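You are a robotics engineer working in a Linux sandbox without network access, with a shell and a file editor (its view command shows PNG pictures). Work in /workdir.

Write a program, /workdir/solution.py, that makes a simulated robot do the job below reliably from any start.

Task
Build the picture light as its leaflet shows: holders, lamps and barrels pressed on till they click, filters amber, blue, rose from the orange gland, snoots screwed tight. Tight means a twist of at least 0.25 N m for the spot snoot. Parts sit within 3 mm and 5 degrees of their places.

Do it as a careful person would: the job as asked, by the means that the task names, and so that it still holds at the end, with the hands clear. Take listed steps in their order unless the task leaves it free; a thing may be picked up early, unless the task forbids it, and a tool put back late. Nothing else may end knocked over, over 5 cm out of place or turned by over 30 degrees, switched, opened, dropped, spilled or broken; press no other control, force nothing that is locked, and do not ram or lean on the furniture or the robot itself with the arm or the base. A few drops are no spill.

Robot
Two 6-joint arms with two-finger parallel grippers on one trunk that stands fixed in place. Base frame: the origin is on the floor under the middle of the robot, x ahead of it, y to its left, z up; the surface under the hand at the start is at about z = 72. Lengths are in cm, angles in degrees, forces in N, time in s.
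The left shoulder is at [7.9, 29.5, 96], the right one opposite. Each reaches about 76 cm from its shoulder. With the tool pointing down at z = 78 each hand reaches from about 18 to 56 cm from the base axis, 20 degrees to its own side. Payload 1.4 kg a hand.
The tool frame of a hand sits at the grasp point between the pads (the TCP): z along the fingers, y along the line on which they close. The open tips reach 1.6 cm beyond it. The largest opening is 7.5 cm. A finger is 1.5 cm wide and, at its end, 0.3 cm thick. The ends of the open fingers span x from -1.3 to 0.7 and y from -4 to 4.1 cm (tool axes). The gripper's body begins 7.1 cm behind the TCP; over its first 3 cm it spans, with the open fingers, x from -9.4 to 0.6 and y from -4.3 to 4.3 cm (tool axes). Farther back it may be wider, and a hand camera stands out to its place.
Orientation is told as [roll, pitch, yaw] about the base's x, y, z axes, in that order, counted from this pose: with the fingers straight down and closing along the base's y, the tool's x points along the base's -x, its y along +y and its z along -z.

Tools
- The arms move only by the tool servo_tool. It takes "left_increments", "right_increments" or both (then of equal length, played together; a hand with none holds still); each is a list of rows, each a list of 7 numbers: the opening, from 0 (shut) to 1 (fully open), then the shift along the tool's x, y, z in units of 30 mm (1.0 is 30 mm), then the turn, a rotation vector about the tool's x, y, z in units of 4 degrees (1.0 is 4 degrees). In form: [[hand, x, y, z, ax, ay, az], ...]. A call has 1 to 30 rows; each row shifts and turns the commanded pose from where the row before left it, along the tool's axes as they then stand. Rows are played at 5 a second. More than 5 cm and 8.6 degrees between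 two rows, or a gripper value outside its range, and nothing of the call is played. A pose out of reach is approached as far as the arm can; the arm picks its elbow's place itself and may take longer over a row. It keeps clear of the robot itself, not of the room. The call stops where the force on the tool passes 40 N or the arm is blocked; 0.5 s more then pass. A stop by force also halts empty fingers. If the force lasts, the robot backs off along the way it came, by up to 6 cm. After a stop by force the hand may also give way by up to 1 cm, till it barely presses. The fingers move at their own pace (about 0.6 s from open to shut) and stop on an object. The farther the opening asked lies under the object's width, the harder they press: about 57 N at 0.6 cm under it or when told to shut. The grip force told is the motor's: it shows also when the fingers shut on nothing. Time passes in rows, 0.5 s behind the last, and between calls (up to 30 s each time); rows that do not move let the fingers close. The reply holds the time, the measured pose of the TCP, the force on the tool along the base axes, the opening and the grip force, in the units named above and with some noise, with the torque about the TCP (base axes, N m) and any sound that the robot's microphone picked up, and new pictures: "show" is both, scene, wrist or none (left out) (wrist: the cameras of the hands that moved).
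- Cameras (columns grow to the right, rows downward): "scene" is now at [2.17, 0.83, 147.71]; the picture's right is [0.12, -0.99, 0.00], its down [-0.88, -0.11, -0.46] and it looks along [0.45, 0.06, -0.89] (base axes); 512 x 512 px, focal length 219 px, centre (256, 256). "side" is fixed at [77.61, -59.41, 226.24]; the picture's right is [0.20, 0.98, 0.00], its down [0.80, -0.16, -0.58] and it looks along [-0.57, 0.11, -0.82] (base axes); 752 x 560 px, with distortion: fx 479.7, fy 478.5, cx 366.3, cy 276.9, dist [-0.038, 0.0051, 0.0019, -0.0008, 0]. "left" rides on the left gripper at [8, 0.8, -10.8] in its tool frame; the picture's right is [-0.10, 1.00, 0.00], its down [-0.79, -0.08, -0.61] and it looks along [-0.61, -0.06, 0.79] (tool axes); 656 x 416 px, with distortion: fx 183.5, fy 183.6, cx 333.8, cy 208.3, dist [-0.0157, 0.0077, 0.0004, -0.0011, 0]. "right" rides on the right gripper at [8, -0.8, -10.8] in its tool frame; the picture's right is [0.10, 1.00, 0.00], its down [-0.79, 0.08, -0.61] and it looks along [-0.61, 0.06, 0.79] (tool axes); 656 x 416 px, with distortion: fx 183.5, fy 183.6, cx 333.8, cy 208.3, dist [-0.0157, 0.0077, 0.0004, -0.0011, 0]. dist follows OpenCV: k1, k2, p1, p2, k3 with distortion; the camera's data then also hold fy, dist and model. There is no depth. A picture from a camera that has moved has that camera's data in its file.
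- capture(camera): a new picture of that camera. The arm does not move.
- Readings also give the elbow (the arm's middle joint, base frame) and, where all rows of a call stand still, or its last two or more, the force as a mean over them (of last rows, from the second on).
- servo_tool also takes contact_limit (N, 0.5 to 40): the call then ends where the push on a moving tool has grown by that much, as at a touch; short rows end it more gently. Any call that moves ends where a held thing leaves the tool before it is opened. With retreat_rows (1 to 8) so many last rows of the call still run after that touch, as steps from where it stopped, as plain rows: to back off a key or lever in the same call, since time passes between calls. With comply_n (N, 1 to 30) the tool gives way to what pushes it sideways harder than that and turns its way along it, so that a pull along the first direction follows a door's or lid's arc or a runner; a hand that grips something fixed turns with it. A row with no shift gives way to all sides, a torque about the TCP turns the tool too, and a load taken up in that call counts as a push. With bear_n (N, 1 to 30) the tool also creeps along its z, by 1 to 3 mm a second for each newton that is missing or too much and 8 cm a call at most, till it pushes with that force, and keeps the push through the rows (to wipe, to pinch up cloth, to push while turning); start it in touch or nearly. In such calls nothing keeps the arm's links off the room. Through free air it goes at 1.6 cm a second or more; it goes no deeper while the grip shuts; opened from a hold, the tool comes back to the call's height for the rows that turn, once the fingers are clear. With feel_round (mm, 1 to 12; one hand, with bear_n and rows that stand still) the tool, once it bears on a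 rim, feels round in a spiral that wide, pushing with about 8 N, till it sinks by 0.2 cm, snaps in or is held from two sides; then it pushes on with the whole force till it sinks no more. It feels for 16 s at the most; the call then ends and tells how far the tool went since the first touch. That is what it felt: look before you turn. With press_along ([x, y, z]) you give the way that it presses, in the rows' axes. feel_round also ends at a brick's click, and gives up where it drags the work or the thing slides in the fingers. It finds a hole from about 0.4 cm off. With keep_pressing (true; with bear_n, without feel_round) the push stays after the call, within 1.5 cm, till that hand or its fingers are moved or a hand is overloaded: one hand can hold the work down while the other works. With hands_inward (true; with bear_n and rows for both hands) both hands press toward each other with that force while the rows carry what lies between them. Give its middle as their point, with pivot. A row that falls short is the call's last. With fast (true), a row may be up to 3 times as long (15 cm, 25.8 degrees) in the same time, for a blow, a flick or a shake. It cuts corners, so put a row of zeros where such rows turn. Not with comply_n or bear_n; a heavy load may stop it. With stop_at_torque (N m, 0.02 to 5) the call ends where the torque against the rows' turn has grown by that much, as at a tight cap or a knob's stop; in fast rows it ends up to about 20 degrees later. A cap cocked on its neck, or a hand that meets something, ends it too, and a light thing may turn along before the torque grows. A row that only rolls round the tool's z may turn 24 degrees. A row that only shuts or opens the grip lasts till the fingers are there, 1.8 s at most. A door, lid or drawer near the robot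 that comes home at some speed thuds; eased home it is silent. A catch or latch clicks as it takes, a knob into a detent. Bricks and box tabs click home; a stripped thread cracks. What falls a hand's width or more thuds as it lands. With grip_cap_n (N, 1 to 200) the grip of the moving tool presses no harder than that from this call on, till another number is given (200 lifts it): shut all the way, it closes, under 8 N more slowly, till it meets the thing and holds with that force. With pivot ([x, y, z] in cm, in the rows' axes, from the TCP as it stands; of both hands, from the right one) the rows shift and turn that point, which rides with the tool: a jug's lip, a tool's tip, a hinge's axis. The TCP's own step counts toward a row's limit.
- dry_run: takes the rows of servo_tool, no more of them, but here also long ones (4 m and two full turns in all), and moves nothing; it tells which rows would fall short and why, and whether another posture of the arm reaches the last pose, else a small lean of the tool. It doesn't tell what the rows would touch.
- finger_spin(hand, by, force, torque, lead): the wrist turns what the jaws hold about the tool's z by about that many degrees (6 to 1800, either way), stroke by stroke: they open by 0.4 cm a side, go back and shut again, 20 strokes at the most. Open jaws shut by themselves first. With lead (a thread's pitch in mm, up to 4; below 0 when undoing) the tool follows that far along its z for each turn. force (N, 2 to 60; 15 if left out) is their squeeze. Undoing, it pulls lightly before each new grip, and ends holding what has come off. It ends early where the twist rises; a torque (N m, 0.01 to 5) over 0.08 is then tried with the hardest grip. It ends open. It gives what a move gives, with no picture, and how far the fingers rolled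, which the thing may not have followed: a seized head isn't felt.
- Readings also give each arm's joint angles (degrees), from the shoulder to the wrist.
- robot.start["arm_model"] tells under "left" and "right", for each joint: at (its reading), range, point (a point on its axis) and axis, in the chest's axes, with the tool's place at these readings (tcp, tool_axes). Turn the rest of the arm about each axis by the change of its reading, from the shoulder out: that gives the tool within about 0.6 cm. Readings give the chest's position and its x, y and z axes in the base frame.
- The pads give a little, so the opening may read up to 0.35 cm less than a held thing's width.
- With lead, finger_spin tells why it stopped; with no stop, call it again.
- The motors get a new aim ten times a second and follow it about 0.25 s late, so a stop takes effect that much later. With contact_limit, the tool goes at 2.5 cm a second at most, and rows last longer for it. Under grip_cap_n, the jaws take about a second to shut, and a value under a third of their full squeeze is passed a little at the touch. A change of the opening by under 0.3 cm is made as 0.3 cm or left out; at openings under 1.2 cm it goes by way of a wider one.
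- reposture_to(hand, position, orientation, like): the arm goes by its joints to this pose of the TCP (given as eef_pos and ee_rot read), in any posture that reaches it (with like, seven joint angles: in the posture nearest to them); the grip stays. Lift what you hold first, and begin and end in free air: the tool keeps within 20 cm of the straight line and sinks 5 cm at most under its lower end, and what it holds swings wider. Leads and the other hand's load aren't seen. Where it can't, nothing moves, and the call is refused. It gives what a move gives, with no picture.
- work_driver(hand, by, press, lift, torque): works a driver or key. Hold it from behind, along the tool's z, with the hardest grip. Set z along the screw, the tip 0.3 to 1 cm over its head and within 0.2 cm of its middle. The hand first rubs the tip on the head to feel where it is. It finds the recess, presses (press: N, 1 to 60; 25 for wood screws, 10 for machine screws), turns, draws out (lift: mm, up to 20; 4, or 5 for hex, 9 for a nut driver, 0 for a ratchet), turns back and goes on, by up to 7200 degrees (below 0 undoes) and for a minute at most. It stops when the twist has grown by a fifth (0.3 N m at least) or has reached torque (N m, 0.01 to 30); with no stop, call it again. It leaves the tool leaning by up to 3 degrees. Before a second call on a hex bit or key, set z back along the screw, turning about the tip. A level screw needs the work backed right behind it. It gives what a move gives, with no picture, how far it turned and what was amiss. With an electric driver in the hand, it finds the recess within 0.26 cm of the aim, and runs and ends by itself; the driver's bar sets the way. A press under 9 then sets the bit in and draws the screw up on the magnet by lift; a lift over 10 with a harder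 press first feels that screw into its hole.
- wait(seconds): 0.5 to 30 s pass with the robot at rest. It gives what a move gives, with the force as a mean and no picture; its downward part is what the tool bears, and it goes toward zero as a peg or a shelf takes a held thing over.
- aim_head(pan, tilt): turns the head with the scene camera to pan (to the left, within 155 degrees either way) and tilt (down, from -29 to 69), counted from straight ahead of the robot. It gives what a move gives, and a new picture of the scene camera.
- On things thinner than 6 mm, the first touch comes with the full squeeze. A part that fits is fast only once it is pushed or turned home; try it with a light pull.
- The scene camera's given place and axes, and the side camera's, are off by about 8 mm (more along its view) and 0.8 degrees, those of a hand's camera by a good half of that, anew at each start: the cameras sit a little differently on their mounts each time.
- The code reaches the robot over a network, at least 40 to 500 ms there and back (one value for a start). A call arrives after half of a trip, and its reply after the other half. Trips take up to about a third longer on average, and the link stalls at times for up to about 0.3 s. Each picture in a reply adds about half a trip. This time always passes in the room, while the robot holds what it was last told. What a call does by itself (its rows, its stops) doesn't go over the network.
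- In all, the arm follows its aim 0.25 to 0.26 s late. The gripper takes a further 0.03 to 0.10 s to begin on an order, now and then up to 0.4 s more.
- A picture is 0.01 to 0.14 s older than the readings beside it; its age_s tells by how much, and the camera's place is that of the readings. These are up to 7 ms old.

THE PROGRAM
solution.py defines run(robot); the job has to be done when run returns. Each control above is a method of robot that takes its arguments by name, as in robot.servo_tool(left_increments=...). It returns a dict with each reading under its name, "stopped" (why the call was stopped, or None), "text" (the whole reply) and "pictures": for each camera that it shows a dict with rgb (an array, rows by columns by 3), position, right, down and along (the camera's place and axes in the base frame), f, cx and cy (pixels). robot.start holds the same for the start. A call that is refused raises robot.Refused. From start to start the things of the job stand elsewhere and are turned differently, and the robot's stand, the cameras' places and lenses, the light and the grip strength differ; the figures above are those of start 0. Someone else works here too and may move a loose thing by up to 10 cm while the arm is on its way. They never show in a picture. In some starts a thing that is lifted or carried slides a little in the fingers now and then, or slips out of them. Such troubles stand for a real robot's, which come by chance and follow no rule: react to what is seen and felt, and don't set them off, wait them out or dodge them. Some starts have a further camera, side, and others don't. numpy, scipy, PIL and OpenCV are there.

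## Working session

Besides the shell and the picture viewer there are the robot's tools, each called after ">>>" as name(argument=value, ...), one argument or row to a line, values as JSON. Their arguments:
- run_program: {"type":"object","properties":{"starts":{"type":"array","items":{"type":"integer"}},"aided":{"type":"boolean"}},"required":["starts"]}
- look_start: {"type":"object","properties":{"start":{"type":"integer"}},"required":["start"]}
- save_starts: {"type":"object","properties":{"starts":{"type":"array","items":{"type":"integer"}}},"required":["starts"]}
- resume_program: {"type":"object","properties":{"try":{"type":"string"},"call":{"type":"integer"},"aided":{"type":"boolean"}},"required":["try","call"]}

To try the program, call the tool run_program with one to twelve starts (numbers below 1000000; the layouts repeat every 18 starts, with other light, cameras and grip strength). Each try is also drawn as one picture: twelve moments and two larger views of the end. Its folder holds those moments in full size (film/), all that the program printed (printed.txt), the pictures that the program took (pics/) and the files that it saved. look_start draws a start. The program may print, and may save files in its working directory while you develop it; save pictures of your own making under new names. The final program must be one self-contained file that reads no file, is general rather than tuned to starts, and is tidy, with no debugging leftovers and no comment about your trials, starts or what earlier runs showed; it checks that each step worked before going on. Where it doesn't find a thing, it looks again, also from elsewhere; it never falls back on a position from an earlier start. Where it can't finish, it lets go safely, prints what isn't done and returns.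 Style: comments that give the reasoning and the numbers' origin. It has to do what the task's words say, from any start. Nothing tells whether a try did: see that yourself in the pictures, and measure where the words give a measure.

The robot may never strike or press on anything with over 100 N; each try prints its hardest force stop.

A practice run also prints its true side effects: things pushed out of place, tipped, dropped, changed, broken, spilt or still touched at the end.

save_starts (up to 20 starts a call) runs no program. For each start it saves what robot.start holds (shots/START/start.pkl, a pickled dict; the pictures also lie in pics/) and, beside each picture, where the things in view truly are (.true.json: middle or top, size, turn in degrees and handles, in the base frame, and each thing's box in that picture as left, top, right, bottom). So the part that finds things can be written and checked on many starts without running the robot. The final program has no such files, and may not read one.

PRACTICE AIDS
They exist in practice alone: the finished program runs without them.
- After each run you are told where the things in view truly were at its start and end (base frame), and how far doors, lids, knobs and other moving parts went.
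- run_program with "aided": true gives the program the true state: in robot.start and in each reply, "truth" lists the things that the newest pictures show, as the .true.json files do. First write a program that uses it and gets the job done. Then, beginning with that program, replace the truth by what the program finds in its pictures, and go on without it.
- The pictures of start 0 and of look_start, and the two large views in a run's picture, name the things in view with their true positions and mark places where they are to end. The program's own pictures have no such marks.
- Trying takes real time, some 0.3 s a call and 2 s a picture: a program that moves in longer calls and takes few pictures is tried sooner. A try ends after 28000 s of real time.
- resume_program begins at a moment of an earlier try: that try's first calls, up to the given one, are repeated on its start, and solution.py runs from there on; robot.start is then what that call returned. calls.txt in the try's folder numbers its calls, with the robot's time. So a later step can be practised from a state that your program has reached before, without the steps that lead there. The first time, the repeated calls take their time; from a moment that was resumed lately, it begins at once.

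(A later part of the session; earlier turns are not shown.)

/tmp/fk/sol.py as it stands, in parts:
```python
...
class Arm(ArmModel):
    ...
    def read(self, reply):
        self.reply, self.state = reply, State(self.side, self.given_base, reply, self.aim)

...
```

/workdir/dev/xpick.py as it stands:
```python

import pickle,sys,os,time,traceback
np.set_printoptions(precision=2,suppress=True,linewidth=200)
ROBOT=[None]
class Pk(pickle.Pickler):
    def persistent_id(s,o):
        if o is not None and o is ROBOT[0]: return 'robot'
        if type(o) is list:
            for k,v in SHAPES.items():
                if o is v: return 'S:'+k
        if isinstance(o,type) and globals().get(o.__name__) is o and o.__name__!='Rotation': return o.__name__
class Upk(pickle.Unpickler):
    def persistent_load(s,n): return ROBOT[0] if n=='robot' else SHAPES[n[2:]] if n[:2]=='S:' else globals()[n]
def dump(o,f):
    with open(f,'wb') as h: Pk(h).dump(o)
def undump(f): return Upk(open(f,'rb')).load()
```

```bash
cd /workdir; python3 - <<'E'
import glob,re
for f in sorted(glob.glob('runs/04[3456]_start*/out.txt')):
    L=open(f).read().split('\n')
    # find plug lines not followed by MOUNT
    for i,l in enumerate(L):
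        if ' plug ' in l or l.startswith('plug'):
            nxt=[x for x in L[i+1:i+3]]
            if nxt and 'MOUNT' not in nxt[0] and 'plug' not in nxt[0] and 'TROUBLE' not in nxt[0]:
                print('==',f)
                for x in L[i-4:i+40]:
                    if any(k in x for k in ('held','plug','peck','TROUBLE','FETCH','hover','straight','seen')):
                        print('  ',x[:190])
                    if 'FETCH' in x and x not in L[i-4:i]: break
E
```

```text
== runs/043_start78/out.txt
   [342 679s] held lamp [0.81 0.76] lean 26.3 moved [ 0.03 -0.15 -0.01]
   [347 690s] plug 0.44 15.8 [37.85 -0.11 90.58] 19.0
   [353 703s] held lamp [0.84 0.77] lean 26.3 moved [ 0.05 -0.03  0.08]
   [353 703s] hover 0.96 sunk -0.021829973526109825 in-area mm2 71.2 [ 0.  -0.2  0. ]
   [356 708s] held lamp [0.89 0.79] lean 26.5 moved [ 0.01 -0.01  0.  ]
   [360 715s] peck 0 aim [ 0. -2.  0.] reached [-0.1  -1.13  1.12] chance 0.86 
   [361 717s] straight [ 0.04 -0.13  0.  ] [-0.09 -0.08  0.48] [-6.08 -4.06  5.57]
   [367 728s] peck 1 aim [ 0.   -2.   -0.15] reached [ 0.89 -2.36  0.76] chance 0.87 
   [368 730s] straight [ 0.18 -0.05  0.  ] [ 0.02 -0.23  0.46] [-5.9  -3.84  5.86]
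   [372 738s] peck 2 aim [ 0.   -2.4  -0.79] reached [-0.46 -0.94  0.74] chance 0.63 
   [373 740s] straight [-0.15 -0.32  0.  ] [-0.09 -0.06  0.47] [-5.79 -4.02  5.67]
   [375 742s] held lamp [0.78 0.79] lean 24.5 moved [-0.08 -0.09  0.08]
   [378 748s] peck 3 aim [ 4.   -0.8  -2.13] reached [ 4.37 -0.06  2.94] chance 0.01 
   [383 756s] peck 4 aim [ 0.4  -1.6  -0.98] reached [ 4.29 -1.43  2.99] chance 0.01 
   [388 765s] peck 5 aim [ 0.   -2.4  -0.73] reached [ 4.02 -2.47  3.12] chance 0.03 
   [389 765s] held lamp [0.76 0.68] lean 24.5 moved [0.   0.01 0.  ]
   [394 774s] peck 6 aim [ 0.   -2.4  -0.74] reached [-0.51 -2.82  1.28] chance 0.1 
   [398 781s] peck 7 aim [ 0.   -2.4  -0.62] reached [-0.15 -2.91  0.98] chance 0.37 
   [403 790s] peck 8 aim [ 0.   -2.   -0.41] reached [ 0.39 -2.65  1.18] chance 0.63 
   [404 792s] straight [ 0.09 -0.29  0.  ] [-0.03 -0.24  0.48] [-6.95 -3.55  5.81]
   [406 794s] held lamp [0.79 0.73] lean 24.5 moved [ 0.    0.01 -0.  ]
   [411 803s] peck 9 aim [-0.4  -3.2  -0.85] reached [-1.42 -4.13  0.43] chance 0.88 
   [412 805s] straight [ 0.27 -0.05  0.  ] [-0.17 -0.38  0.42] [-6.73 -3.78  5.8 ]
   [416 813s] peck 10 aim [-0.4  -2.8  -1.38] reached [-0.3  -3.01  0.12] chance 0.76 
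   [417 816s] straight [ 0.19 -0.18  0.  ] [-0.09 -0.19  0.43] [-6.58 -4.09  6.22]
   [420 822s] peck 11 aim [ 4.   -1.2  -2.04] reached [ 4.85 -0.31  2.7 ] chance 0.0 
   [421 822s] held lamp [0.82 0.75] lean 24.4 moved [-0.01 -0.01 -0.02]
   [426 831s] peck 12 aim [-0.4  -2.8  -1.37] reached [ 0.3  -2.95  1.06] chance 0.1 
   [432 841s] peck 13 aim [-4.4   0.8  -1.88] reached [-0.27  0.89  1.06] chance 0.11 
== runs/043_start78/out.txt
   [581 1128s] held lamp [0.86 0.78] lean 44.7 moved [0.11 0.09 0.03]
   [586 1138s] plug 0.44 125.9 [37.84  0.33 90.32] 20.0
   [592 1150s] held lamp [0.88 0.78] lean 44.8 moved [ 0.01  0.02 -0.  ]
   [592 1150s] hover 0.96 sunk -0.02608562242789958 in-area mm2 68.32000000000001 [0.   0.08 0.  ]
   [595 1155s] held lamp [0.87 0.81] lean 44.9 moved [-0.   -0.01 -0.01]
   [600 1164s] peck 0 aim [0.  0.8 0. ] reached [1.08 0.86 0.61] chance 0.89 
   [601 1167s] straight [ 0.05 -0.31  0.  ] [-0.03  0.06  0.5 ] [-5.3   3.47  7.39]
   [604 1173s] peck 1 aim [ 0.4   0.4  -0.15] reached [0.28 0.87 0.42] chance 0.95 
   [605 1175s] straight [ 0.05 -0.2   0.  ] [-0.13  0.06  0.47] [-5.35  3.39  7.08]
   [611 1186s] peck 2 aim [ 0.4   0.4  -0.39] reached [1.02 0.33 0.5 ] chance 0.83 
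   [612 1188s] straight [-0.22 -0.12  0.  ] [0.   0.08 0.48] [-5.93  3.93  7.56]
   [614 1191s] held lamp [0.91 0.84] lean 44.9 moved [-0.   -0.   -0.01]
   [617 1196s] peck 3 aim [ 0.    2.   -1.54] reached [-0.36  1.59  1.09] chance 0.44 
   [621 1204s] peck 4 aim [-0.4  -2.8  -1.49] reached [-0.27 -3.45  1.15] chance 0.45 
   [624 1209s] peck 5 aim [-0.4  -2.8  -1.42] reached [-0.45 -3.9   1.14] chance 0.45 
   [627 1213s] held lamp [0.91 0.84] lean 45.1 moved [ 0.01 -0.01 -0.01]
   [631 1220s] peck 6 aim [ 4.8  -1.2  -1.37] reached [ 6.11 -3.45  4.48] chance 0.0 
   [636 1228s] peck 7 aim [ 0.   -0.4   0.45] reached [ 4.69 -4.5   4.58] chance 0.0 
   [641 1237s] peck 8 aim [ 0.   -0.4   0.58] reached [ 1.02 -3.02  1.87] chance 0.67 
   [642 1239s] straight [-0.24 -0.21  0.  ] [-0.08 -0.37  0.62] [-5.47  3.83  7.63]
   [644 1242s] held lamp [0.9 0.8] lean 45.2 moved [ 0.01 -0.01 -0.01]
   [649 1251s] peck 9 aim [ 0.   -3.2   0.49] reached [ 0.79 -3.23  1.36] chance 0.99 
   [650 1253s] straight [-0.27 -0.29  0.  ] [-0.12 -0.37  0.57] [-5.84  4.08  7.51]
   [654 1261s] peck 10 aim [0.4  0.   0.43] reached [0.11 0.37 1.41] chance 0.94 
   [655 1263s] straight [-0.17  0.03  0.  ] [-0.07  0.11  0.53] [-5.74  2.95  7.11]
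   [658 1269s] peck 11 aim [ 0.4   0.4  -0.06] reached [0.77 0.3  1.04] chance 0.82 
   [659 1272s] straight [-0.27 -0.32  0.  ] [-0.05  0.04  0.58] [-5.44  3.8   7.61]
   [661 1274s] held lamp [0.88 0.78] lean 45.4 moved [ 0.01 -0.01 -0.01]
   [664 1280s] peck 12 aim [ 4.8  -1.6  -1.48] reached [ 5.89 -1.8   3.4 ] chance 0.0 
== runs/043_start78/out.txt
   [680 1306s] peck 15 aim [ 0.4  -2.4   0.17] reached [ 6.51 -4.33  4.14] chance 0.0 
   [680 1306s] TROUBLE the lamp does not find its socket
   [686 1321s] plug 0.6 176.5 [37.99  0.58 90.21] 20.0
   [692 1333s] held lamp [0.83 0.78] lean 45.5 moved [0.01 0.01 0.  ]
   [692 1333s] hover 0.58 sunk -0.0010248637113363657 in-area mm2 86.56 [0.   0.04 0.  ]
   [695 1338s] held lamp [0.86 0.79] lean 45.5 moved [ 0. -0.  0.]
   [697 1342s] peck 0 aim [0.  0.4 0. ] reached [ 0.33 -0.09  1.1 ] chance 0.88 
   [698 1344s] straight [ 0.09  0.   -0.  ] [-0.05  0.04  0.56] [-5.09  4.09  6.5 ]
   [701 1350s] peck 1 aim [0.4  1.6  0.04] reached [1.17 1.23 1.22] chance 0.82 
   [702 1352s] straight [-0.02 -0.13  0.  ] [-0.08  0.08  0.55] [-5.09  4.21  6.23]
   [708 1362s] peck 2 aim [ 0.4   1.2  -0.17] reached [3.06 1.14 1.43] chance 0.66 
   [709 1365s] straight [-0.28 -0.08  0.  ] [0.15 0.05 0.56] [-5.73  4.23  6.33]
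   [711 1367s] held lamp [0.96 0.86] lean 45.5 moved [-0.    0.01 -0.01]
   [716 1376s] peck 3 aim [-1.2  -1.6  -0.56] reached [ 3.   -1.91  0.95] chance 0.45 
   [723 1388s] peck 4 aim [-1.6 -1.6 -0.7] reached [ 1.98 -3.02  0.9 ] chance 0.62 
   [724 1390s] straight [-0.19 -0.14  0.  ] [ 0.01 -0.32  0.56] [-5.03  4.55  6.35]
   [730 1401s] peck 5 aim [-2.8  -1.2  -2.06] reached [ 0.83 -2.26  1.2 ] chance 0.19 
   [731 1401s] held lamp [0.86 0.78] lean 45.4 moved [ 0.   -0.01 -0.  ]
   [736 1410s] peck 6 aim [-2.8  -0.8  -2.13] reached [ 0.85 -3.8   0.99] chance 0.18 
   [741 1418s] peck 7 aim [-2.8  -0.8  -2.14] reached [ 1.27 -1.84  1.23] chance 0.17 
   [746 1427s] peck 8 aim [-2.8  -0.8  -2.17] reached [ 1.53 -3.25  0.99] chance 0.18 
   [747 1427s] held lamp [0.83 0.81] lean 45.4 moved [-0.    0.01 -0.01]
   [752 1436s] peck 9 aim [-2.8  -0.8  -2.16] reached [ 1.78 -2.8   0.78] chance 0.2 
   [759 1448s] peck 10 aim [-2.8  -0.8  -2.12] reached [ 0.58 -2.28  1.21] chance 0.23 
   [764 1457s] peck 11 aim [-2.8  -0.8  -2.11] reached [ 1.82 -3.71  0.85] chance 0.21 
   [767 1460s] held lamp [0.96 0.91] lean 45.5 moved [ 0.   -0.01 -0.  ]
   [772 1469s] peck 12 aim [-2.8  -1.2  -2.09] reached [ 0.37 -1.96  1.74] chance 0.22 
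   [777 1478s] peck 13 aim [-2.8  -1.2  -1.99] reached [ 2.84 -2.82  1.25] chance 0.2 
   [782 1486s] peck 14 aim [-2.8  -1.2  -2.04] reached [ 3.77 -4.35  1.46] chance 0.15 
   [783 1486s] held lamp [0.89 0.84] lean 45.5 moved [ 0. -0. -0.]
== runs/043_start78/out.txt
   [808 1540s] held lamp [1.07 1.  ] lean 35.2 moved [ 0.16 -0.02  0.09]
   [814 1556s] plug 0.63 -0.4 [37.26  0.44 90.52] 19.0
   [820 1569s] held lamp [0.95 0.96] lean 34.8 moved [-0.01  0.08  0.03]
   [820 1569s] hover 0.98 sunk -0.046634004866973555 in-area mm2 69.28 [ 0.04  0.08 -0.  ]
   [826 1579s] held lamp [1.15 1.08] lean 34.4 moved [-0.07  0.01 -0.06]
   [831 1588s] peck 0 aim [ 0.4  0.8 -0. ] reached [-32.41  13.2   -6.97] chance 0.0 
   [837 1599s] peck 1 aim [ 0.4  0.8 -0. ] reached [0.76 1.58 7.06] chance 0.04 
   [839 1602s] peck 2 aim [0.   0.8  0.49] reached [ 1.08 -0.23  7.16] chance 0.09 
   [840 1602s] held lamp [0.15 0.08 1.  ] lean 33.6 moved [ 0.14 -0.1   0.14]
   [845 1612s] peck 3 aim [-1.6   1.2   2.52] reached [ 0.61 -1.46  6.84] chance 0.16 
   [850 1620s] peck 4 aim [-2.8   0.4   3.13] reached [ 1.04 -3.39  6.7 ] chance 0.04 
   [855 1628s] peck 5 aim [-2.8   0.4   3.11] reached [ 1.01 -3.53  6.5 ] chance 0.03 
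   [856 1628s] held lamp [0.15 0.08 0.   0.   0.   0.   0.   0.   0.   0.   0.   1.  ] lean 59.1 moved [ 1.17  0.17 -1.02]
   [861 1639s] peck 6 aim [-2.8   0.4   3.04] reached [14.76 33.13  9.63] chance 0.0 
   [867 1650s] TROUBLE a pose was out of reach
   [874 1671s] TROUBLE a straight way leaves the arm's reach
   [876 1673s] TROUBLE a straight way leaves the arm's reach
   [878 1675s] TROUBLE a straight way leaves the arm's reach
   [880 1677s] TROUBLE a straight way leaves the arm's reach
   [882 1679s] TROUBLE a straight way leaves the arm's reach
   [884 1681s] TROUBLE a straight way leaves the arm's reach
   [886 1683s] TROUBLE a straight way leaves the arm's reach
   [888 1685s] TROUBLE a straight way leaves the arm's reach
== runs/043_start81/out.txt
   [567 1153s] held lamp [0.8 0.7] lean 34.4 moved [-0.06 -0.04  0.04]
   [572 1164s] plug 0.36 16.2 [37.86  0.21 90.88] 17.0
   [578 1178s] held lamp [0.91 0.89] lean 34.3 moved [-0.02  0.01 -0.02]
   [578 1178s] hover 0.97 sunk -0.041068372503332284 in-area mm2 69.12 [ 0.   -0.04  0.  ]
   [581 1184s] held lamp [0.92 0.88] lean 34.3 moved [ 0.01 -0.    0.01]
   [583 1188s] peck 0 aim [ 0.  -0.4  0. ] reached [ 1.44 -0.73  4.87] chance 0.12 holder[54.7, 0.9, 77.6] y88 t1 t lamp[54.9, 0.8, 82.3] y167 t4
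   [588 1198s] peck 1 aim [-1.6   0.4   0.71] reached [ 1.46 -0.31  5.04] chance 0.11 holder[54.7, 0.9, 77.6] y88 t1 t lamp[55.0, 0.9, 82.3] y168 t4
   [593 1207s] peck 2 aim [-2.    0.8   0.96] reached [1.68 0.49 5.  ] chance 0.09 holder[54.7, 0.9, 77.6] y88 t1 t lamp[55.0, 1.0, 82.3] y167 t4
   [594 1207s] held lamp [0.84 0.79] lean 34.3 moved [-0. -0. -0.]
   [599 1217s] peck 3 aim [-2.    0.8   1.02] reached [-3.22 -0.03  2.91] chance 0.4 holder[54.7, 0.9, 77.6] y88 t0 t lamp[54.4, 0.8, 82.1] y168 t4
   [602 1223s] peck 4 aim [-2.4   0.8   1.27] reached [-2.69  0.81  2.81] chance 0.63 holder[54.7, 0.9, 77.6] y88 t0 t lamp[54.4, 0.8, 82.1] y167 t4
   [603 1225s] straight [ 0.09 -0.48  0.  ] [-0.44 -0.05  0.7 ] [-5.15  3.22  6.27]
   [609 1237s] peck 5 aim [-2.4   0.8   1.24] reached [-2.72  1.27  2.62] chance 0.95 holder[54.6, 0.9, 77.6] y88 t0 t lamp[54.5, 0.9, 82.1] y166 t3
   [610 1240s] straight [-0.18  0.02  0.  ] [-0.3   0.22  0.67] [-5.89  3.2   6.06]
   [612 1243s] held lamp [0.91 0.89] lean 34.3 moved [-0.01  0.   -0.01]
   [614 1247s] peck 6 aim [-2.4  0.8  1.2] reached [-2.05  0.65  2.72] chance 0.5 holder[54.6, 0.9, 77.6] y88 t0 t lamp[54.6, 1.0, 82.1] y170 t4
   [619 1257s] peck 7 aim [-2.4   0.8   1.36] reached [-3.    1.31  2.74] chance 0.69 holder[54.6, 0.9, 77.6] y88 t0 t lamp[54.4, 1.0, 82.1] y164 t3
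   [620 1259s] straight [-0.29 -0.2   0.  ] [-0.32  0.19  0.71] [-5.79  2.97  6.09]
   [624 1268s] peck 8 aim [-2.4  0.8  1. ] reached [-1.96  0.81  2.66] chance 0.53 holder[54.6, 0.9, 77.6] y88 t0 t lamp[54.6, 1.0, 82.1] y168 t4
   [626 1270s] held lamp [0.8  0.84] lean 32.3 moved [-0.08 -0.05  0.08]
   [627 1272s] peck 9 aim [-2.4   0.4   0.93] reached [-1.44  0.2   3.21] chance 0.37 holder[54.6, 0.9, 77.6] y88 t0 t lamp[54.6, 1.0, 82.1] y168 t4
   [633 1284s] peck 10 aim [-1.6   0.4   0.51] reached [-1.   -0.16  2.84] chance 0.52 holder[54.6, 0.9, 77.6] y88 t0 t lamp[54.6, 0.9, 82.1] y162 t3
   [640 1298s] peck 11 aim [-1.2   0.    0.38] reached [ 0.08 -0.98  2.99] chance 0.44 holder[54.6, 0.9, 77.6] y88 t0 t lamp[54.7, 0.8, 82.1] y171 t5
   [643 1302s] held lamp [0.98 0.88] lean 32.4 moved [-0.    0.01 -0.01]
   [648 1312s] peck 12 aim [ 3.6  -2.8   0.09] reached [ 5.18 -4.12  4.57] chance 0.0 holder[54.6, 0.9, 77.6] y88 t0 t lamp[54.6, 0.9, 82.1] y165 t3
   [653 1321s] peck 13 aim [-1.6   0.4   1.11] reached [ 4.41 -3.2   4.78] chance 0.0 holder[54.6, 0.9, 77.6] y88 t0 t lamp[54.6, 1.0, 82.1] y166 t3
   [658 1330s] peck 14 aim [-2.    0.4   1.58] reached [ 2.98 -4.87  4.78] chance 0.0 holder[54.6, 0.9, 77.6] y87 t0 t lamp[54.4, 0.9, 82.1] y171 t5
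   [659 1330s] held lamp [0.9  0.86] lean 32.5 moved [ 0.01 -0.    0.  ]
== runs/043_start81/out.txt
   [664 1341s] peck 15 aim [-2.    0.4   1.51] reached [-0.08  1.26  3.13] chance 0.47 holder[54.6, 0.9, 77.6] y87 t0 t lamp[54.7, 1.0, 82.1] y162 t2
   [666 1345s] TROUBLE the lamp does not find its socket
   [672 1359s] plug 0.59 176.9 [37.81  0.17 90.62] 17.0
   [678 1374s] held lamp [1.01 0.92] lean 32.4 moved [-0.    0.   -0.01]
   [678 1374s] hover 0.97 sunk -0.03477380132676444 in-area mm2 72.48 [0.04 0.08 0.  ]
   [681 1379s] held lamp [0.97 0.91] lean 32.4 moved [-0.01  0.02 -0.  ]
   [686 1389s] peck 0 aim [0.4 0.8 0. ] reached [0.71 0.56 2.09] chance 0.72 holder[54.6, 0.9, 77.6] y87 t0 t lamp[54.7, 0.8, 82.0] y139 t1
   [687 1392s] straight [ 0.39 -0.38  0.  ] [-0.07 -0.04  0.68] [-6.69  3.71  6.55]
   [693 1404s] peck 1 aim [0.4  1.2  0.31] reached [2.44 0.76 4.88] chance 0.22 holder[54.7, 0.9, 77.6] y87 t0 t lamp[54.9, 0.9, 82.4] y139 t2
   [698 1413s] peck 2 aim [-0.8   0.    0.77] reached [-0.1  -1.14  2.04] chance 0.75 holder[54.7, 0.9, 77.6] y87 t0 t lamp[54.6, 0.7, 82.0] y137 t2
   [699 1415s] straight [ 0.39 -0.25  0.  ] [-0.12 -0.16  0.68] [-6.06  3.85  6.37]
   [701 1418s] held lamp [1.01 0.94] lean 32.4 moved [ 0.   -0.02 -0.  ]
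   [706 1428s] peck 3 aim [-0.4   0.8   0.61] reached [-0.99  1.35 -0.96] chance 1.0 holder[54.7, 0.9, 77.6] y87 t0 t lamp[54.7, 0.9, 82.1] y140 t1
   [707 1431s] straight [ 0.08 -0.42  0.  ] [-0.22  0.1   0.29] [-6.43  3.65  5.8 ]
   [713 1443s] peck 4 aim [-0.4   1.2   0.66] reached [-0.2   1.19 -0.41] chance 1.0 holder[54.7, 0.9, 77.6] y87 t0 t lamp[54.7, 0.9, 82.2] y138 t2
   [714 1445s] straight [-0.17 -0.03  0.  ] [-0.11  0.21  0.28] [-6.45  3.26  6.12]
   [720 1457s] peck 5 aim [-0.4   0.8   0.66] reached [-0.78  1.35 -1.86] chance 1.0 holder[54.7, 0.9, 77.6] y87 t0 t lamp[54.6, 0.8, 82.0] y137 t2
   [721 1459s] straight [-0.23 -0.2   0.  ] [-0.17  0.17  0.28] [-6.69  3.28  5.98]
   [723 1462s] held lamp [0.92 0.84] lean 32.4 moved [-0.    0.01 -0.01]
   [727 1470s] peck 6 aim [-0.4   0.8   0.67] reached [-0.11  0.46  1.9 ] chance 0.93 holder[54.7, 0.9, 77.6] y87 t0 t lamp[54.6, 0.9, 82.0] y141 t1
   [728 1473s] straight [ 0.11 -0.26  0.  ] [-0.11 -0.    0.63] [-6.59  3.81  6.3 ]
   [732 1481s] peck 7 aim [-0.4   0.8   0.73] reached [-2.09  1.61  2.07] chance 0.67 holder[54.7, 0.9, 77.6] y87 t0 t lamp[54.3, 0.9, 82.1] y135 t4
   [733 1484s] straight [ 0.01 -0.33  0.  ] [-0.26  0.17  0.62] [-6.4   2.76  6.3 ]
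   [737 1492s] peck 8 aim [-0.4   1.2   0.59] reached [-0.77  0.63  1.85] chance 0.96 holder[54.7, 0.9, 77.6] y87 t0 t lamp[54.5, 0.9, 82.0] y140 t1
   [738 1494s] straight [ 0.45 -0.31  0.  ] [-0.17  0.03  0.64] [-6.34  3.75  6.23]
   [740 1497s] held lamp [1.   0.93] lean 32.4 moved [-0.    0.01 -0.01]
   [742 1502s] peck 9 aim [0.   1.2  0.46] reached [0.38 0.64 2.1 ] chance 0.62 holder[54.7, 0.9, 77.6] y87 t0 t lamp[54.6, 0.9, 82.0] y140 t2
< truncated lines 173-277 >
...0.19 holder[39.6, -3.9, 77.6] y-89 t0 t lamp[39.3, -3.4, 82.1] y30 t6
   [788 1598s] peck 1 aim [-0.4   0.    0.53] reached [1.19 0.12 4.66] chance 0.35 holder[39.6, -3.9, 77.6] y-89 t0 t lamp[39.3, -3.4, 82.1] y30 t6
   [790 1601s] peck 2 aim [-1.2   0.    1.17] reached [0.06 1.16 4.4 ] chance 0.52 holder[39.6, -3.9, 77.6] y-89 t0 t lamp[39.3, -3.4, 82.1] y30 t5
   [791 1601s] held lamp [0.95 0.87] lean 32.3 moved [-0.01  0.    0.  ]
   [796 1610s] peck 3 aim [-0.8  -0.4   2.07] reached [0.85 1.07 4.46] chance 0.51 holder[39.6, -3.9, 77.6] y-89 t0 t lamp[39.4, -3.4, 82.1] y31 t6
   [802 1621s] peck 4 aim [-0.8   0.    2.23] reached [-1.08 -0.4   7.13] chance 0.21 holder[39.6, -3.9, 77.6] y-89 t0 t lamp[39.2, -3.5, 82.4] y30 t5
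   [807 1630s] peck 5 aim [ 1.2  -0.8   3.44] reached [ 1.62 -1.88  4.63] chance 0.79 holder[39.6, -3.9, 77.6] y-89 t0 t lamp[39.5, -3.7, 82.1] y29 t6
   [808 1632s] straight [ 0.34  0.01 -0.  ] [ 0.21 -0.26  0.89] [-4.79 -1.84  6.02]
   [810 1634s] held lamp [0.99 0.93] lean 32.2 moved [-0.01  0.    0.  ]
   [813 1640s] peck 6 aim [-0.4  -0.4   2.18] reached [ 0.23 -0.51  4.49] chance 0.56 holder[39.6, -3.9, 77.6] y-89 t0 t lamp[39.3, -3.7, 82.1] y33 t7
   [819 1650s] peck 7 aim [-0.8   0.    2.27] reached [-0.41  1.69  3.85] chance 0.7 holder[39.6, -3.9, 77.6] y-89 t0 t lamp[39.4, -3.5, 82.1] y27 t5
   [820 1653s] straight [ 0.07 -0.44  0.  ] [ 0.06 -0.    0.89] [-4.56 -2.65  6.63]
   [824 1660s] peck 8 aim [-3.6   0.4   1.38] reached [-2.62  1.22  6.98] chance 0.05 holder[39.6, -3.9, 77.6] y-89 t0 t lamp[39.1, -3.5, 82.4] y31 t6
   [825 1660s] held lamp [0.96 0.89] lean 32.2 moved [-0.   -0.01  0.  ]
   [830 1670s] peck 9 aim [ 1.2  -0.8   3.04] reached [ 0.71 -0.96  4.62] chance 0.62 holder[39.6, -3.9, 77.6] y-89 t0 t lamp[39.3, -3.6, 82.1] y32 t7
   [831 1672s] straight [ 0.26  0.25 -0.  ] [ 0.16 -0.2   0.89] [-4.73 -2.1   6.85]
   [837 1683s] peck 10 aim [ 2.8  -1.2   1.85] reached [ 2.69 -0.34  4.31] chance 0.42 holder[39.6, -3.9, 77.6] y-89 t0 t lamp[39.7, -3.5, 82.1] y26 t6
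   [840 1688s] peck 11 aim [-4.    0.4   1.78] reached [-2.61  1.14  7.  ] chance 0.01 holder[39.6, -3.9, 77.6] y-89 t0 t lamp[39.0, -3.4, 82.4] y35 t5
   [841 1688s] held lamp [1.01 0.92] lean 32.1 moved [-0.01  0.01 -0.  ]
   [846 1698s] peck 12 aim [ 1.6 -0.8  3.2] reached [2.95 0.07 4.18] chance 0.93 holder[39.7, -3.9, 77.6] y-89 t0 t lamp[39.7, -3.5, 82.1] y28 t6
   [847 1700s] straight [ 0.14 -0.3   0.  ] [ 0.34 -0.05  0.94] [-5.   -2.27  7.  ]
   [851 1707s] peck 13 aim [ 1.6  -0.8   2.46] reached [ 1.82 -0.49  4.59] chance 0.52 holder[39.6, -3.9, 77.6] y-89 t0 t lamp[39.5, -3.6, 82.1] y29 t6
   [855 1714s] peck 14 aim [ 0.8  -0.8   2.17] reached [ 0.88 -0.64  4.72] chance 0.33 holder[39.6, -3.9, 77.6] y-89 t0 t lamp[39.3, -3.6, 82.1] y34 t7
   [857 1716s] held lamp [0.94 0.87] lean 32.2 moved [-0. -0.  0.]
== runs/044_start85/out.txt
   [291 566s] held lamp [0.95 0.88] lean 35.1 moved [ 0.13  0.01 -0.1 ]
   [296 577s] plug 0.48 78.0 [37.88  0.1  90.64] 17.0
   [302 591s] held lamp [0.73 0.92] lean 32.5 moved [-0.11  0.09  0.1 ]
   [302 591s] hover 0.97 sunk -0.014547503560379482 in-area mm2 74.24 [0. 0. 0.]
   [308 600s] held lamp [0.86 0.8 ] lean 32.3 moved [-0.01  0.    0.  ]
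   [313 609s] peck 0 aim [0. 0. 0.] reached [0.28 1.31 1.92] chance 0.73 holder[37.9, -15.3, 77.6] y-92 t0 t lamp[37.9, -15.3, 82.1] y-140 t1
   [314 611s] straight [-0.63  0.47  0.  ] [0.05 0.21 0.66] [-4.26  4.61  4.96]
   [316 616s] FETCH lamp [ 37.78 -16.16  81.95] tilt 0 slot 2 right cost 1.4 lean 5.0 width 3.38
== runs/044_start91/out.txt
   [430 823s] plug 0.05 138.1 [37.63  0.15 90.6 ] 16.0
   [433 829s] plug 0.08 165.0 [37.63  0.15 90.6 ] 25.0
   [436 835s] plug 0.01 130.8 [37.63  0.15 90.6 ] 31.0
   [436 835s] TROUBLE the lamp's plug does not show clearly 
   [443 855s] held lamp [0.4  0.31 0.28 0.24 0.46 0.27 0.21 0.   0.48 0.29 0.22 0.07] lean 2.1 moved [-2.05  0.01  0.72]
   [446 864s] TROUBLE stopped in row 22 (left hand): the force on the tool changed by as much as was asked; the commanded pose now lies on the row's line, as far along as the tool got 
   [453 882s] plug 0.36 8.3 [37.82  0.2  90.23] 17.0
   [459 896s] held lamp [0.66 0.59 0.57 0.42 0.7  0.77] lean -12.6 moved [-1.05  0.06 -0.24]
   [459 896s] hover 0.58 sunk 0.3 in-area mm2 1.6 [ 0.  0. -0.]
   [463 905s] held lamp [0.92 0.87] lean -12.7 moved [ 0.   -0.01 -0.02]
   [466 911s] peck 0 aim [ 0.  0. -0.] reached [-2.76  0.09 -4.88] chance 0.27 holder[45.2, 19.5, 77.6] y96 t0
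   [467 913s] straight [ 0.    0.22 -0.  ] [-0.17  0.1  -0.07] [-6.46  0.88  5.84]
   [481 936s] peck 1 aim [ 0.4   0.   -0.25] reached [-2.41  0.37 -4.9 ] chance 0.3 holder[45.2, 19.5, 77.6] y96 t0
   [493 956s] peck 2 aim [ 1.2   0.4  -2.82] reached [ 0.53  1.33 -4.95] chance 0.15 holder[45.2, 19.5, 77.6] y96 t0
   [494 958s] straight [ 0.06  0.22 -0.  ] [ 0.08  0.12 -0.09] [-6.63  1.38  6.09]
== runs/044_start91/out.txt
   [1277 2286s] peck 11 aim [-2.    0.4  -3.69] reached [-3.52  0.83 -4.91] chance 0.04 t lamp[47.5, -2.0, 82.1] y95 t11 holder[47.4, -2.5, 77.6] y-85 t0
   [1279 2290s] TROUBLE the lamp does not find its socket 
   [1285 2306s] plug 0.2 176.8 [37.87  0.21 90.65] 16.0
   [1292 2321s] held lamp [0.94 0.9 ] lean -12.0 moved [ 0.01  0.   -0.01]
   [1292 2321s] hover 0.97 sunk -0.03520666142662776 in-area mm2 75.84 [0. 0. 0.]
   [1294 2324s] held lamp [0.96 0.91] lean -12.0 moved [ 0.01 -0.    0.01]
   [1295 2327s] peck 0 aim [0. 0. 0.] reached [-0.66  1.01 -2.91] chance 1.0 holder[46.3, 8.5, 77.6] y-84 t0
   [1296 2329s] straight [-0.17 -0.12  0.  ] [-0.1   0.21  0.12] [-5.07  2.66  6.1 ]
   [1298 2334s] FETCH lamp [47.07  9.3  81.95] tilt 0 slot 2 left cost 0.9 lean 25.0 width 3.38
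== runs/045_start103/out.txt
   [276 590s] held lamp [0.85 0.79] lean 35.7 moved [ 0.15  0.01 -0.12]
   [281 602s] plug 0.36 88.4 [37.61  0.29 90.  ] 19.0
   [287 616s] held lamp [0.8 0.7] lean 35.8 moved [ 0.09 -0.04  0.08]
   [287 616s] hover 0.95 sunk -0.009556499390555473 in-area mm2 81.76 [ 0.  0. -0.]
   [290 622s] held lamp [1.01 0.88] lean 35.7 moved [-0.08  0.04 -0.09]
   [291 624s] peck 0 aim [ 0.  0. -0.] reached [1.81 0.03 1.99] chance 0.68 holder[37.9, -15.3, 77.6] y-92 t0 t lamp[38.1, -15.4, 82.1] y-133 t4
   [292 626s] straight [-0.62  0.58  0.  ] [0.37 0.2  0.64] [-2.98  4.95  5.84]
   [294 631s] FETCH lamp [ 37.69 -16.23  81.94] tilt 0 slot 2 right cost 1.3 lean 5.0 width 3.38
== runs/045_start96/out.txt
   [388 847s] held lamp [0.81 0.75] lean 25.1 moved [-0.04 -0.04  0.02]
   [393 858s] plug 0.39 13.9 [37.74 -0.11 90.38] 16.0
   [399 872s] held lamp [0.84 0.78] lean 25.0 moved [-0.01  0.   -0.01]
   [399 872s] hover 0.97 sunk -0.029171879335308404 in-area mm2 71.84 [ 0.   -0.36  0.  ]
   [402 877s] held lamp [0.83 0.83] lean 24.4 moved [-0.03 -0.06  0.03]
   [404 881s] peck 0 aim [ 0.  -3.6  0. ] reached [-0.15 -2.99  0.85] chance 0.92 t lamp[52.2, -1.1, 82.2] y9 t2
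   [405 884s] straight [ 0.37 -0.05  0.  ] [-0.04 -0.47  0.29] [-6.57 -3.59  4.91]
   [407 889s] FETCH lamp [52.56 -2.55 81.95] tilt 0 slot 1 right cost 3.1 lean 35.0 width 3.38
== runs/045_start98/out.txt
   [301 628s] held lamp [0.74 0.66] lean 24.0 moved [ 0.06 -0.01  0.06]
   [306 641s] plug 0.47 171.1 [37.7  -0.07 90.04] 19.0
   [312 655s] held lamp [0.86 0.85] lean 24.1 moved [ 0.    0.01 -0.  ]
   [312 655s] hover 0.96 sunk -0.015491814862116371 in-area mm2 71.04 [0. 0. 0.]
   [318 666s] held lamp [0.9  0.87] lean 24.0 moved [-0.01  0.01 -0.01]
   [323 676s] peck 0 aim [0. 0. 0.] reached [-0.49  0.32  1.01] chance 0.87 holder[36.0, -1.0, 77.6] y-90 t0 t lamp[35.9, -0.9, 82.1] y-159 t2
   [324 678s] straight [-0.31 -0.67  0.  ] [-0.11 -0.04  0.56] [-3.21  3.19  7.22]
   [326 683s] FETCH lamp [35.34 -1.26 81.95] tilt 0 slot 2 right cost 1.5 lean 5.0 width 3.38
== runs/045_start99/out.txt
   [309 670s] held lamp [0.89 0.78] lean 34.6 moved [ 0.    0.06 -0.02]
   [314 682s] plug 0.34 14.7 [37.71  0.2  89.91] 19.0
   [320 695s] held lamp [0.98 0.84] lean 34.5 moved [-0.01 -0.01 -0.01]
   [320 695s] hover 0.97 sunk -0.024049953436588112 in-area mm2 73.44 [ 0.   -0.08  0.  ]
   [322 698s] held lamp [0.99 0.86] lean 34.5 moved [0.01 0.   0.  ]
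   [327 708s] peck 0 aim [ 0.  -0.8  0. ] reached [ 1.29 -3.19  5.4 ] chance 0.1 holder[54.7, 0.9, 77.7] y-91 t1 t lamp[54.9, 0.6, 82.4] y180 t5
   [332 718s] peck 1 aim [-2.    0.4   0.94] reached [ 2.78 -1.38  5.64] chance 0.0 holder[54.7, 0.9, 77.7] y-91 t1 t lamp[55.0, 0.7, 82.4] y180 t5
   [337 727s] peck 2 aim [-2.4   0.8   1.36] reached [ 2.23 -1.11  5.51] chance 0.01 holder[54.7, 0.9, 77.7] y-91 t1 t lamp[54.9, 0.7, 82.4] y178 t5
   [338 727s] held lamp [1.02 0.96] lean 34.5 moved [ 0. -0. -0.]
   [343 737s] peck 3 aim [-2.4   0.8   1.45] reached [ 1.12 -1.16  5.56] chance 0.1 holder[54.7, 0.9, 77.7] y-91 t1 t lamp[55.0, 0.7, 82.4] y-179 t5
   [348 747s] peck 4 aim [-2.4   0.8   1.51] reached [ 0.45 -0.81  5.86] chance 0.16 holder[54.6, 0.9, 77.7] y-91 t1 t lamp[54.9, 0.8, 82.4] y180 t5
   [353 756s] peck 5 aim [-3.2   0.8   1.61] reached [ 0.13 -1.36  5.79] chance 0.17 holder[54.6, 0.9, 77.7] y-91 t1 t lamp[54.9, 0.8, 82.4] y178 t5
   [354 756s] held lamp [1.   0.91] lean 34.5 moved [ 0.    0.01 -0.  ]
   [359 766s] peck 6 aim [-3.6   0.8   1.66] reached [ 0.52 -0.7   5.6 ] chance 0.06 holder[54.6, 0.9, 77.7] y-91 t1 t lamp[54.9, 0.7, 82.4] y-177 t5
   [364 775s] peck 7 aim [-3.6   1.2   1.67] reached [-0.03  0.39  5.43] chance 0.13 holder[54.6, 0.9, 77.7] y-91 t1 t lamp[54.8, 0.7, 82.4] y176 t4
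   [369 785s] peck 8 aim [-3.6   1.2   1.66] reached [ 0.32 -0.33  5.53] chance 0.02 holder[54.6, 0.9, 77.7] y-91 t1 t lamp[54.9, 0.7, 82.4] y-179 t5
   [370 785s] held lamp [0.94 0.93] lean 34.5 moved [ 0.    0.01 -0.  ]
   [375 795s] peck 9 aim [-3.6   1.2   1.66] reached [ 0.54 -0.14  6.13] chance 0.01 holder[54.6, 0.9, 77.7] y-91 t1 t lamp[54.8, 0.7, 82.4] y-179 t5
   [380 804s] peck 10 aim [-3.6   1.2   1.71] reached [0.14 1.11 5.9 ] chance 0.08 holder[54.6, 0.9, 77.7] y-91 t1 t lamp[54.8, 0.8, 82.4] y175 t4
   [385 814s] peck 11 aim [-3.6   1.6   1.74] reached [-4.65  2.56  3.52] chance 0.06 holder[54.6, 0.9, 77.7] y-91 t1 t lamp[54.4, 1.1, 82.1] y-175 t4
   [387 818s] TROUBLE the lamp does not find its socket 
   [393 832s] plug 0.27 -0.4 [37.73  0.08 90.89] 18.0
   [399 846s] held lamp [0.93 0.89] lean 34.5 moved [-0.    0.01 -0.  ]
   [399 846s] hover 0.97 sunk -0.03846589163367753 in-area mm2 74.24 [0.04 0.08 0.  ]
   [403 853s] held lamp [1.   0.86] lean 34.4 moved [-0.01  0.   -0.  ]
   [406 860s] peck 0 aim [0.4 0.8 0. ] reached [ 1.42 -0.2   5.29] chance 0.15 holder[54.6, 0.9, 77.6] y-92 t1 t lamp[54.8, 0.8, 82.4] y141 t4
== runs/045_start99/out.txt
   [380 804s] peck 10 aim [-3.6   1.2   1.71] reached [0.14 1.11 5.9 ] chance 0.08 holder[54.6, 0.9, 77.7] y-91 t1 t lamp[54.8, 0.8, 82.4] y175 t4
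   [385 814s] peck 11 aim [-3.6   1.6   1.74] reached [-4.65  2.56  3.52] chance 0.06 holder[54.6, 0.9, 77.7] y-91 t1 t lamp[54.4, 1.1, 82.1] y-175 t4
   [387 818s] TROUBLE the lamp does not find its socket 
   [393 832s] plug 0.27 -0.4 [37.73  0.08 90.89] 18.0
   [399 846s] held lamp [0.93 0.89] lean 34.5 moved [-0.    0.01 -0.  ]
   [399 846s] hover 0.97 sunk -0.03846589163367753 in-area mm2 74.24 [0.04 0.08 0.  ]
   [403 853s] held lamp [1.   0.86] lean 34.4 moved [-0.01  0.   -0.  ]
   [406 860s] peck 0 aim [0.4 0.8 0. ] reached [ 1.42 -0.2   5.29] chance 0.15 holder[54.6, 0.9, 77.6] y-92 t1 t lamp[54.8, 0.8, 82.4] y141 t4
   [411 869s] peck 1 aim [-0.8   2.    0.83] reached [-2.53  2.69  2.74] chance 0.61 holder[54.6, 0.9, 77.6] y-92 t0 t lamp[54.4, 0.9, 82.1] y141 t2
   [412 872s] straight [-0.11 -0.2   0.  ] [-0.3   0.29  0.67] [-6.6   3.67  5.94]
   [414 876s] FETCH lamp [55.04  0.07 81.96] tilt 0 slot 1 right cost 3.0 lean 35.0 width 3.38
== runs/046_start108/out.txt
   [388 802s] held lamp [0.87 0.8 ] lean 34.7 moved [ 0.03 -0.02  0.05]
   [393 813s] plug 0.48 172.4 [37.72 -0.09 90.02] 16.0
   [399 828s] held lamp [0.77 0.7 ] lean 34.8 moved [-0.   -0.02 -0.02]
   [399 828s] hover 0.97 sunk -0.010064520449759584 in-area mm2 70.24 [ 0.   -0.04  0.  ]
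   [402 833s] held lamp [0.86 0.82] lean 35.0 moved [ 0.01  0.   -0.  ]
   [403 836s] peck 0 aim [ 0.  -0.4  0. ] reached [-0.18  0.93  1.46] chance 0.82 holder[35.1, -6.1, 77.6] y-88 t0 t lamp[35.1, -6.0, 82.1] y-10 t4
   [404 838s] straight [-0.13 -0.06  0.  ] [-0.06  0.08  0.59] [-3.03 -1.81  5.2 ]
   [406 842s] FETCH lamp [35.33 -5.95 81.98] tilt 0 slot 2 right cost 1.5 lean 5.0 width 3.38
== runs/046_start114/out.txt
   [320 620s] held lamp [0.69 0.69 0.2  0.08 0.19 0.27 0.42 0.17 0.25 0.48 0.08 0.04] lean 25.5 moved [-0.13  0.15  0.07]
   [325 631s] plug 0.31 13.6 [37.95 -0.2  90.87] 17.0
   [331 644s] held lamp [0.75 0.69] lean 25.4 moved [-0.01  0.02  0.  ]
   [331 644s] hover 0.97 sunk -0.029448318565300724 in-area mm2 71.68 [0.  0.4 0. ]
   [333 646s] held lamp [0.69 0.65 0.23 0.19 0.28 0.32 0.26 0.23 0.28 0.22 0.23 0.21] lean 25.4 moved [-0.    0.04 -0.  ]
   [338 656s] peck 0 aim [0. 4. 0.] reached [0.67 5.63 1.81] chance 0.78 
   [339 658s] straight [-0.2  -0.42  0.  ] [-0.05  0.63  0.55] [-6.34 -4.47  6.42]
   [341 662s] FETCH lamp [52.66 -2.75 81.94] tilt 0 slot 1 right cost 3.1 lean 35.0 width 3.38
== runs/046_start116/out.txt
   [298 560s] held lamp [0.91 0.84] lean 24.5 moved [0.09 0.12 0.09]
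   [303 572s] plug 0.5 162.2 [37.57  0.01 90.36] 17.0
   [309 585s] held lamp [0.92 1.01] lean 27.5 moved [ 0.13 -0.08 -0.12]
   [309 585s] hover 0.97 sunk -0.002024423442890111 in-area mm2 69.12 [0.   0.04 0.  ]
   [312 590s] held lamp [1.04 0.94] lean 27.5 moved [ 0.    0.   -0.01]
   [313 592s] peck 0 aim [0.  0.4 0. ] reached [-0.6  -0.6   1.84] chance 0.73 holder[36.0, -1.0, 77.7] y-90 t1 t lamp[35.9, -1.0, 82.1] y-161 t6
   [314 595s] straight [-0.13  0.45  0.  ] [-0.02  0.    0.62] [-3.22  2.75  5.12]
   [316 599s] FETCH lamp [35.34 -1.1  81.95] tilt 0 slot 2 right cost 1.5 lean 5.0 width 3.38
== runs/046_start117/out.txt
   [443 860s] held lamp [0.77 0.82] lean 35.0 moved [ 0.03 -0.01 -0.02]
   [448 871s] plug 0.44 2.4 [37.87  0.37 90.75] 18.0
   [454 884s] held lamp [0.92 0.85] lean 35.0 moved [-0.02  0.05 -0.02]
   [454 884s] hover 0.97 sunk -0.020954082914613537 in-area mm2 70.72 [ 0.    0.12 -0.  ]
   [456 887s] held lamp [0.89 0.77] lean 35.1 moved [ 0.01  0.01 -0.  ]
   [457 890s] peck 0 aim [ 0.   1.2 -0. ] reached [ 0.73 -0.44  4.63] chance 0.17 holder[54.6, 0.9, 77.7] y88 t1 t lamp[54.8, 0.8, 82.4] y160 t5
   [462 898s] peck 1 aim [-1.6   2.4   0.56] reached [-2.    2.02  2.57] chance 0.37 holder[54.6, 0.9, 77.7] y88 t0 t lamp[54.5, 0.9, 82.2] y159 t4
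   [468 910s] peck 2 aim [-1.6   2.    0.85] reached [-1.44  1.99  2.42] chance 0.73 holder[54.6, 0.9, 77.7] y88 t1 t lamp[54.5, 0.9, 82.2] y158 t4
   [469 912s] straight [ 0.02 -0.12  0.  ] [-0.26  0.14  0.63] [-5.73  2.87  6.79]
   [471 916s] FETCH lamp [55.1   0.07 81.98] tilt 0 slot 1 right cost 4.0 lean 35.0 width 3.38
```

```bash
cd /workdir; grep -n "" runs/046_start114/out.txt | awk -F: '$1>0' | sed -n '/\[341 662s\]/,$p' | cut -c1-170 | head -40; cat dev/heldv.py; cat dev/lib.py | head -70
```

```text
168:[341 662s] FETCH lamp [52.66 -2.75 81.94] tilt 0 slot 1 right cost 3.1 lean 35.0 width 3.38
169:[345 670s] round [1.   0.94]
170:[345 670s] seen 1 0.17 [ 0.08 -0.2  -0.  ] [-0.02 -0.    0.  ]
171:[354 678s] seen 3 0.2 [-0.19 -0.12  0.03] [-0.   -0.01  0.  ]
172:[354 678s] TROUBLE the lamp is not where it was 
173:[363 691s] socket fits [(np.float64(0.51), np.float64(0.1), np.float64(0.03)), (np.float64(0.46), np.float64(13.1), np.float64(0.28))]
174:[363 691s] on socket? 0 0.2
175:[363 691s] socket fits [(np.float64(0.43), np.float64(0.2), np.float64(0.36)), (np.float64(0.42), np.float64(13.0), np.float64(0.39))]
176:[363 691s] on socket? 1 0.27
177:[363 691s] socket fits [(np.float64(0.31), np.float64(0.0), np.float64(0.57)), (np.float64(0.27), np.float64(13.1), np.float64(0.24))]
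178:[363 691s] on socket? 2 0.31
179:[407 745s] FETCH lamp [65.18 15.57 74.95] tilt 0 slot 0 left cost 3.9 lean 35.0 width 3.38
180:[411 779s] round [1.   0.99]
181:[411 779s] seen 1 0.46 [-0.    0.07  0.  ] [0.04 0.05 0.  ]
182:[412 783s] reach [ 0.16 -0.03  0.59] step [-0.01  1.65  0.   -1.33  0.01  0.01] lag [ 0.28  1.75 -0.02 -0.81 -0.4   0.76] lean [-0.37 -1.02 -0.17]
183:[413 788s] reach [-0.19  0.16 -0.31] step [-0.01  1.14  0.   -0.93  0.    0.01] lag [-0.03  1.    0.28 -1.46  0.38  0.55] lean [0.19 0.13 0.27]
184:[414 789s] width 3.34
185:[416 791s] held lamp [0.95 0.9 ] lean 34.6 moved [ 0.23  0.03 -0.14]
186:[416 791s] round [0.91 0.91]
187:[421 802s] plug 0.23 22.5 [37.61 -0.07 90.9 ] 17.0
188:[421 802s] MOUNT lamp 0 cost 2.8 spin 180
189:[427 814s] held lamp [0.82 0.88] lean 31.8 moved [-0.15  0.06  0.07]
190:[427 814s] bar 0.99
191:[427 814s] stack 0.96 [ 0.84 -0.79  0.6 ] [0.06 0.01 0.01]
192:[427 814s] hover 0.6 sunk 0.3 in-area mm2 1.92 [ 0.   -0.04  0.  ]
193:[429 817s] held lamp [0.94 0.84] lean 31.9 moved [ 0.01 -0.    0.  ]
194:[429 817s] bar 1.0
195:[429 817s] stack 0.93 [ 1.16 -0.46  0.97] [0.06 0.07 0.01]
196:[434 826s] peck 0 aim [ 0.  -0.4  0. ] reached [ 2.49 -0.47  7.16] chance 0.0 
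197:[439 835s] peck 1 aim [ 0.   -0.4   0.79] reached [ 0.3  -1.05  4.1 ] chance 0.0 
198:[444 844s] peck 2 aim [-3.2  -2.8   2.44] reached [-2.51 -2.42  4.06] chance 0.13 
199:[445 846s] straight [-0.04  0.18  0.  ] [-0.33 -0.28  0.88] [-5.94  4.2   5.3 ]
200:[446 848s] press 14 [-0.46 -0.3   0.82] [-0.8   0.96 12.35] False
201:[447 849s] unloaded [-0.24 -0.27  0.96] [-1.    0.52  3.1 ]
202:[449 851s] held lamp [0.96 0.94] lean 31.9 moved [-0.01  0.01 -0.  ]
203:[449 851s] bar 0.96
204:[449 851s] stack 0.97 [ 0.03 -0.29  0.67] [0.07 0.02 0.  ]
205:[453 858s] peck 3 aim [-3.6  -3.6   3.11] reached [-3.56 -3.43  3.14] chance 0.21 
206:[454 861s] straight [-0.48 -0.15  0.  ] [-0.38 -0.4   0.59] [-5.78  4.85  4.51]
207:[455 862s] press 14 [-0.55 -0.41  0.52] [-0.81  1.41 11.84] False
import sys
exec(open('/workdir/dev/lib.py').read())
run=sys.argv[1];ids=list(map(int,sys.argv[2].split(',')));r=int(sys.argv[3]) if len(sys.argv)>3 else 55
V={v.i:v for v in captures(run)};ims=[]
ks=sorted(V)
for i in ids:
    v=V[i];nx=[V[k] for k in ks if k>i and V[k].arm.side==v.arm.side and V[k].held][:1]
    if v.held and nx: v.held.frame=v.tool@nx[0].held.grip
    c=v.pixels(v.held.middle if v.held else v.tool[:3,3])
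    ims.append(overlay(v,[v.held] if v.held else [],scale=4,crop=(c[0]-r,c[1]-r*.8,c[0]+r,c[1]+r*.8)))
sheet(ims,3)
import glob,os,sys,pickle
_d='/workdir/dev/src'
for _f in sorted(glob.glob(_d+'/*.py')): exec(compile(open(_f).read(),_f,'exec'))
exec(open('/workdir/dev/xpick.py').read())
note=lambda *a:None
def overlay(view,things,others=(),scale=3,crop=None,found=None,label=None):
    im=cv2.resize(view.rgb[...,::-1],None,fx=scale,fy=scale,interpolation=cv2.INTER_CUBIC)
    def dot(p,c):
        for x,y in (p+.5)*scale-.5: cv2.circle(im,(int(round(x*4)),int(round(y*4))),3,c,-1,cv2.LINE_8,2)
    for t in things:
        oth=[o for o in list(things)+list(others) if o is not t]
        if t.kind=='hand':
            for s in t.solids:
                for a,b in s.edge_ends: dot(np.clip(view.pixels(apply(t.frame,np.linspace(a,b,25))),-9,999),(255,255,0))
            continue
        p,n,c=Edges.expected(view,t,oth,3.0)
        dot(view.pixels(apply(t.frame,p)),(0,255,0))
    for e in found or []: dot(e.targets,(0,0,255))
    if crop is not None:
        x0,y0,x1,y1=[int(c) for c in crop];P=300*scale
        im=cv2.copyMakeBorder(im,P,P,P,P,0)[P+y0*scale:P+y1*scale,P+x0*scale:P+x1*scale].copy()
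    cv2.putText(im,str(getattr(view,'i','')) if label is None else label,(3,12),0,.45,(0,255,255))
    return im
def sheet(ims,cols,out='/workdir/dev/m.png'):
    h=max(i.shape[0] for i in ims);w=max(i.shape[1] for i in ims)
    W=np.zeros((h*((len(ims)+cols-1)//cols),w*cols,3),np.uint8)
    for k,i in enumerate(ims): W[k//cols*h:k//cols*h+i.shape[0],k%cols*w:k%cols*w+i.shape[1]]=i
    cv2.imwrite(out,W)
def load(run,tags=None):
    log=pickle.load(open(run+'/log.pkl','rb'))
    arms={s:ArmModel(s,log[0]['rep']) for s in('left','right')};V=[];last=None
    for i,e in enumerate(log):
        if 'left_eef_pos' in e['rep']: last=e
        if (tags is None or e.get('tag') in tags):
            for side,c in e['rep'].get('pictures',{}).items():
                if side in arms:
                    v=View(arms[side],c,State(side,arms[side].given_base,last['rep'],last['aim'].get(side)));v.i=i;v.last=last;v.entry=e;V.append(v)
    return log,arms,V
def loadcal(run,tags=('cal','survey')):
    log,arms,V=load(run,tags);C=Calibration([arms['left'],arms['right']]);f=run+'/cal2.pkl'
    if not os.path.exists(f):
        x=pickle.load(open(run+'/cal.pkl','rb'))
        if len(x)==30:
            W=load(run,('cal','survey'))[2]
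            for v in W: v.arm=arms[v.arm.side]
            C.begin([v for v in W if v.entry['tag']=='cal']);[v.place() for v in W];print(C.refine(W,(7,5,4,3,2,2,1.5),[C.bar,C.board]));x=C.numbers
        pickle.dump(x,open(f,'wb'))
    C.numbers=pickle.load(open(f,'rb'));C.cameras([],C.numbers);C.bar.frame,C.board.frame=flat_pose(C.numbers[36:39]),flat_pose(C.numbers[39:])
    for v in V:v.place()
    return log,C,V
def captures(run,start=None):
    """views of an experiment, each with .things and .held as the program had them before the picture"""
    run='/workdir/runs/'+run;log=pickle.load(open(run+'/log.pkl','rb'));st=pickle.load(open('/workdir/runs/'+start+'/log.pkl','rb'))[0]['rep'] if start else log[0]['rep'];V=[];last=None
    for i,e in enumerate(log):
        if 'left_eef_pos' in e['rep']: last=e
        if 'state' in e:
            side=e['kw']['camera'];S=e['state'];a=ArmModel(side,st);a.adopt(S['errors'][side]);a.base=S['base'][side]
            v=View(a,e['rep']['pictures'][side],State(side,a.given_base,last['rep'],last['aim'].get(side)));v.i=i;v.entry=e;v.things=[Thing(k,f) for k,f in S["things"] if k in SHAPES];v.held=a.held=None
            if side in S['held']: k,g=S['held'][side];v.held=a.held=Thing(k,v.tool@g);v.held.grip=g
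            v.built=v.things[2:2+S['nbuilt']];V.append(v)
    return V
def around(v,p,r=45): c=v.pixels(np.array([p]))[0];return (c[0]-r,c[1]-r,c[0]+r,c[1]+r)
NAMES={'lamp holder':'holder','spot lamp':'lamp','spot barrel':'barrel','spot snoot':'snoot','rose filter':'rose','blue filter':'blue','amber filter':'amber'}
```

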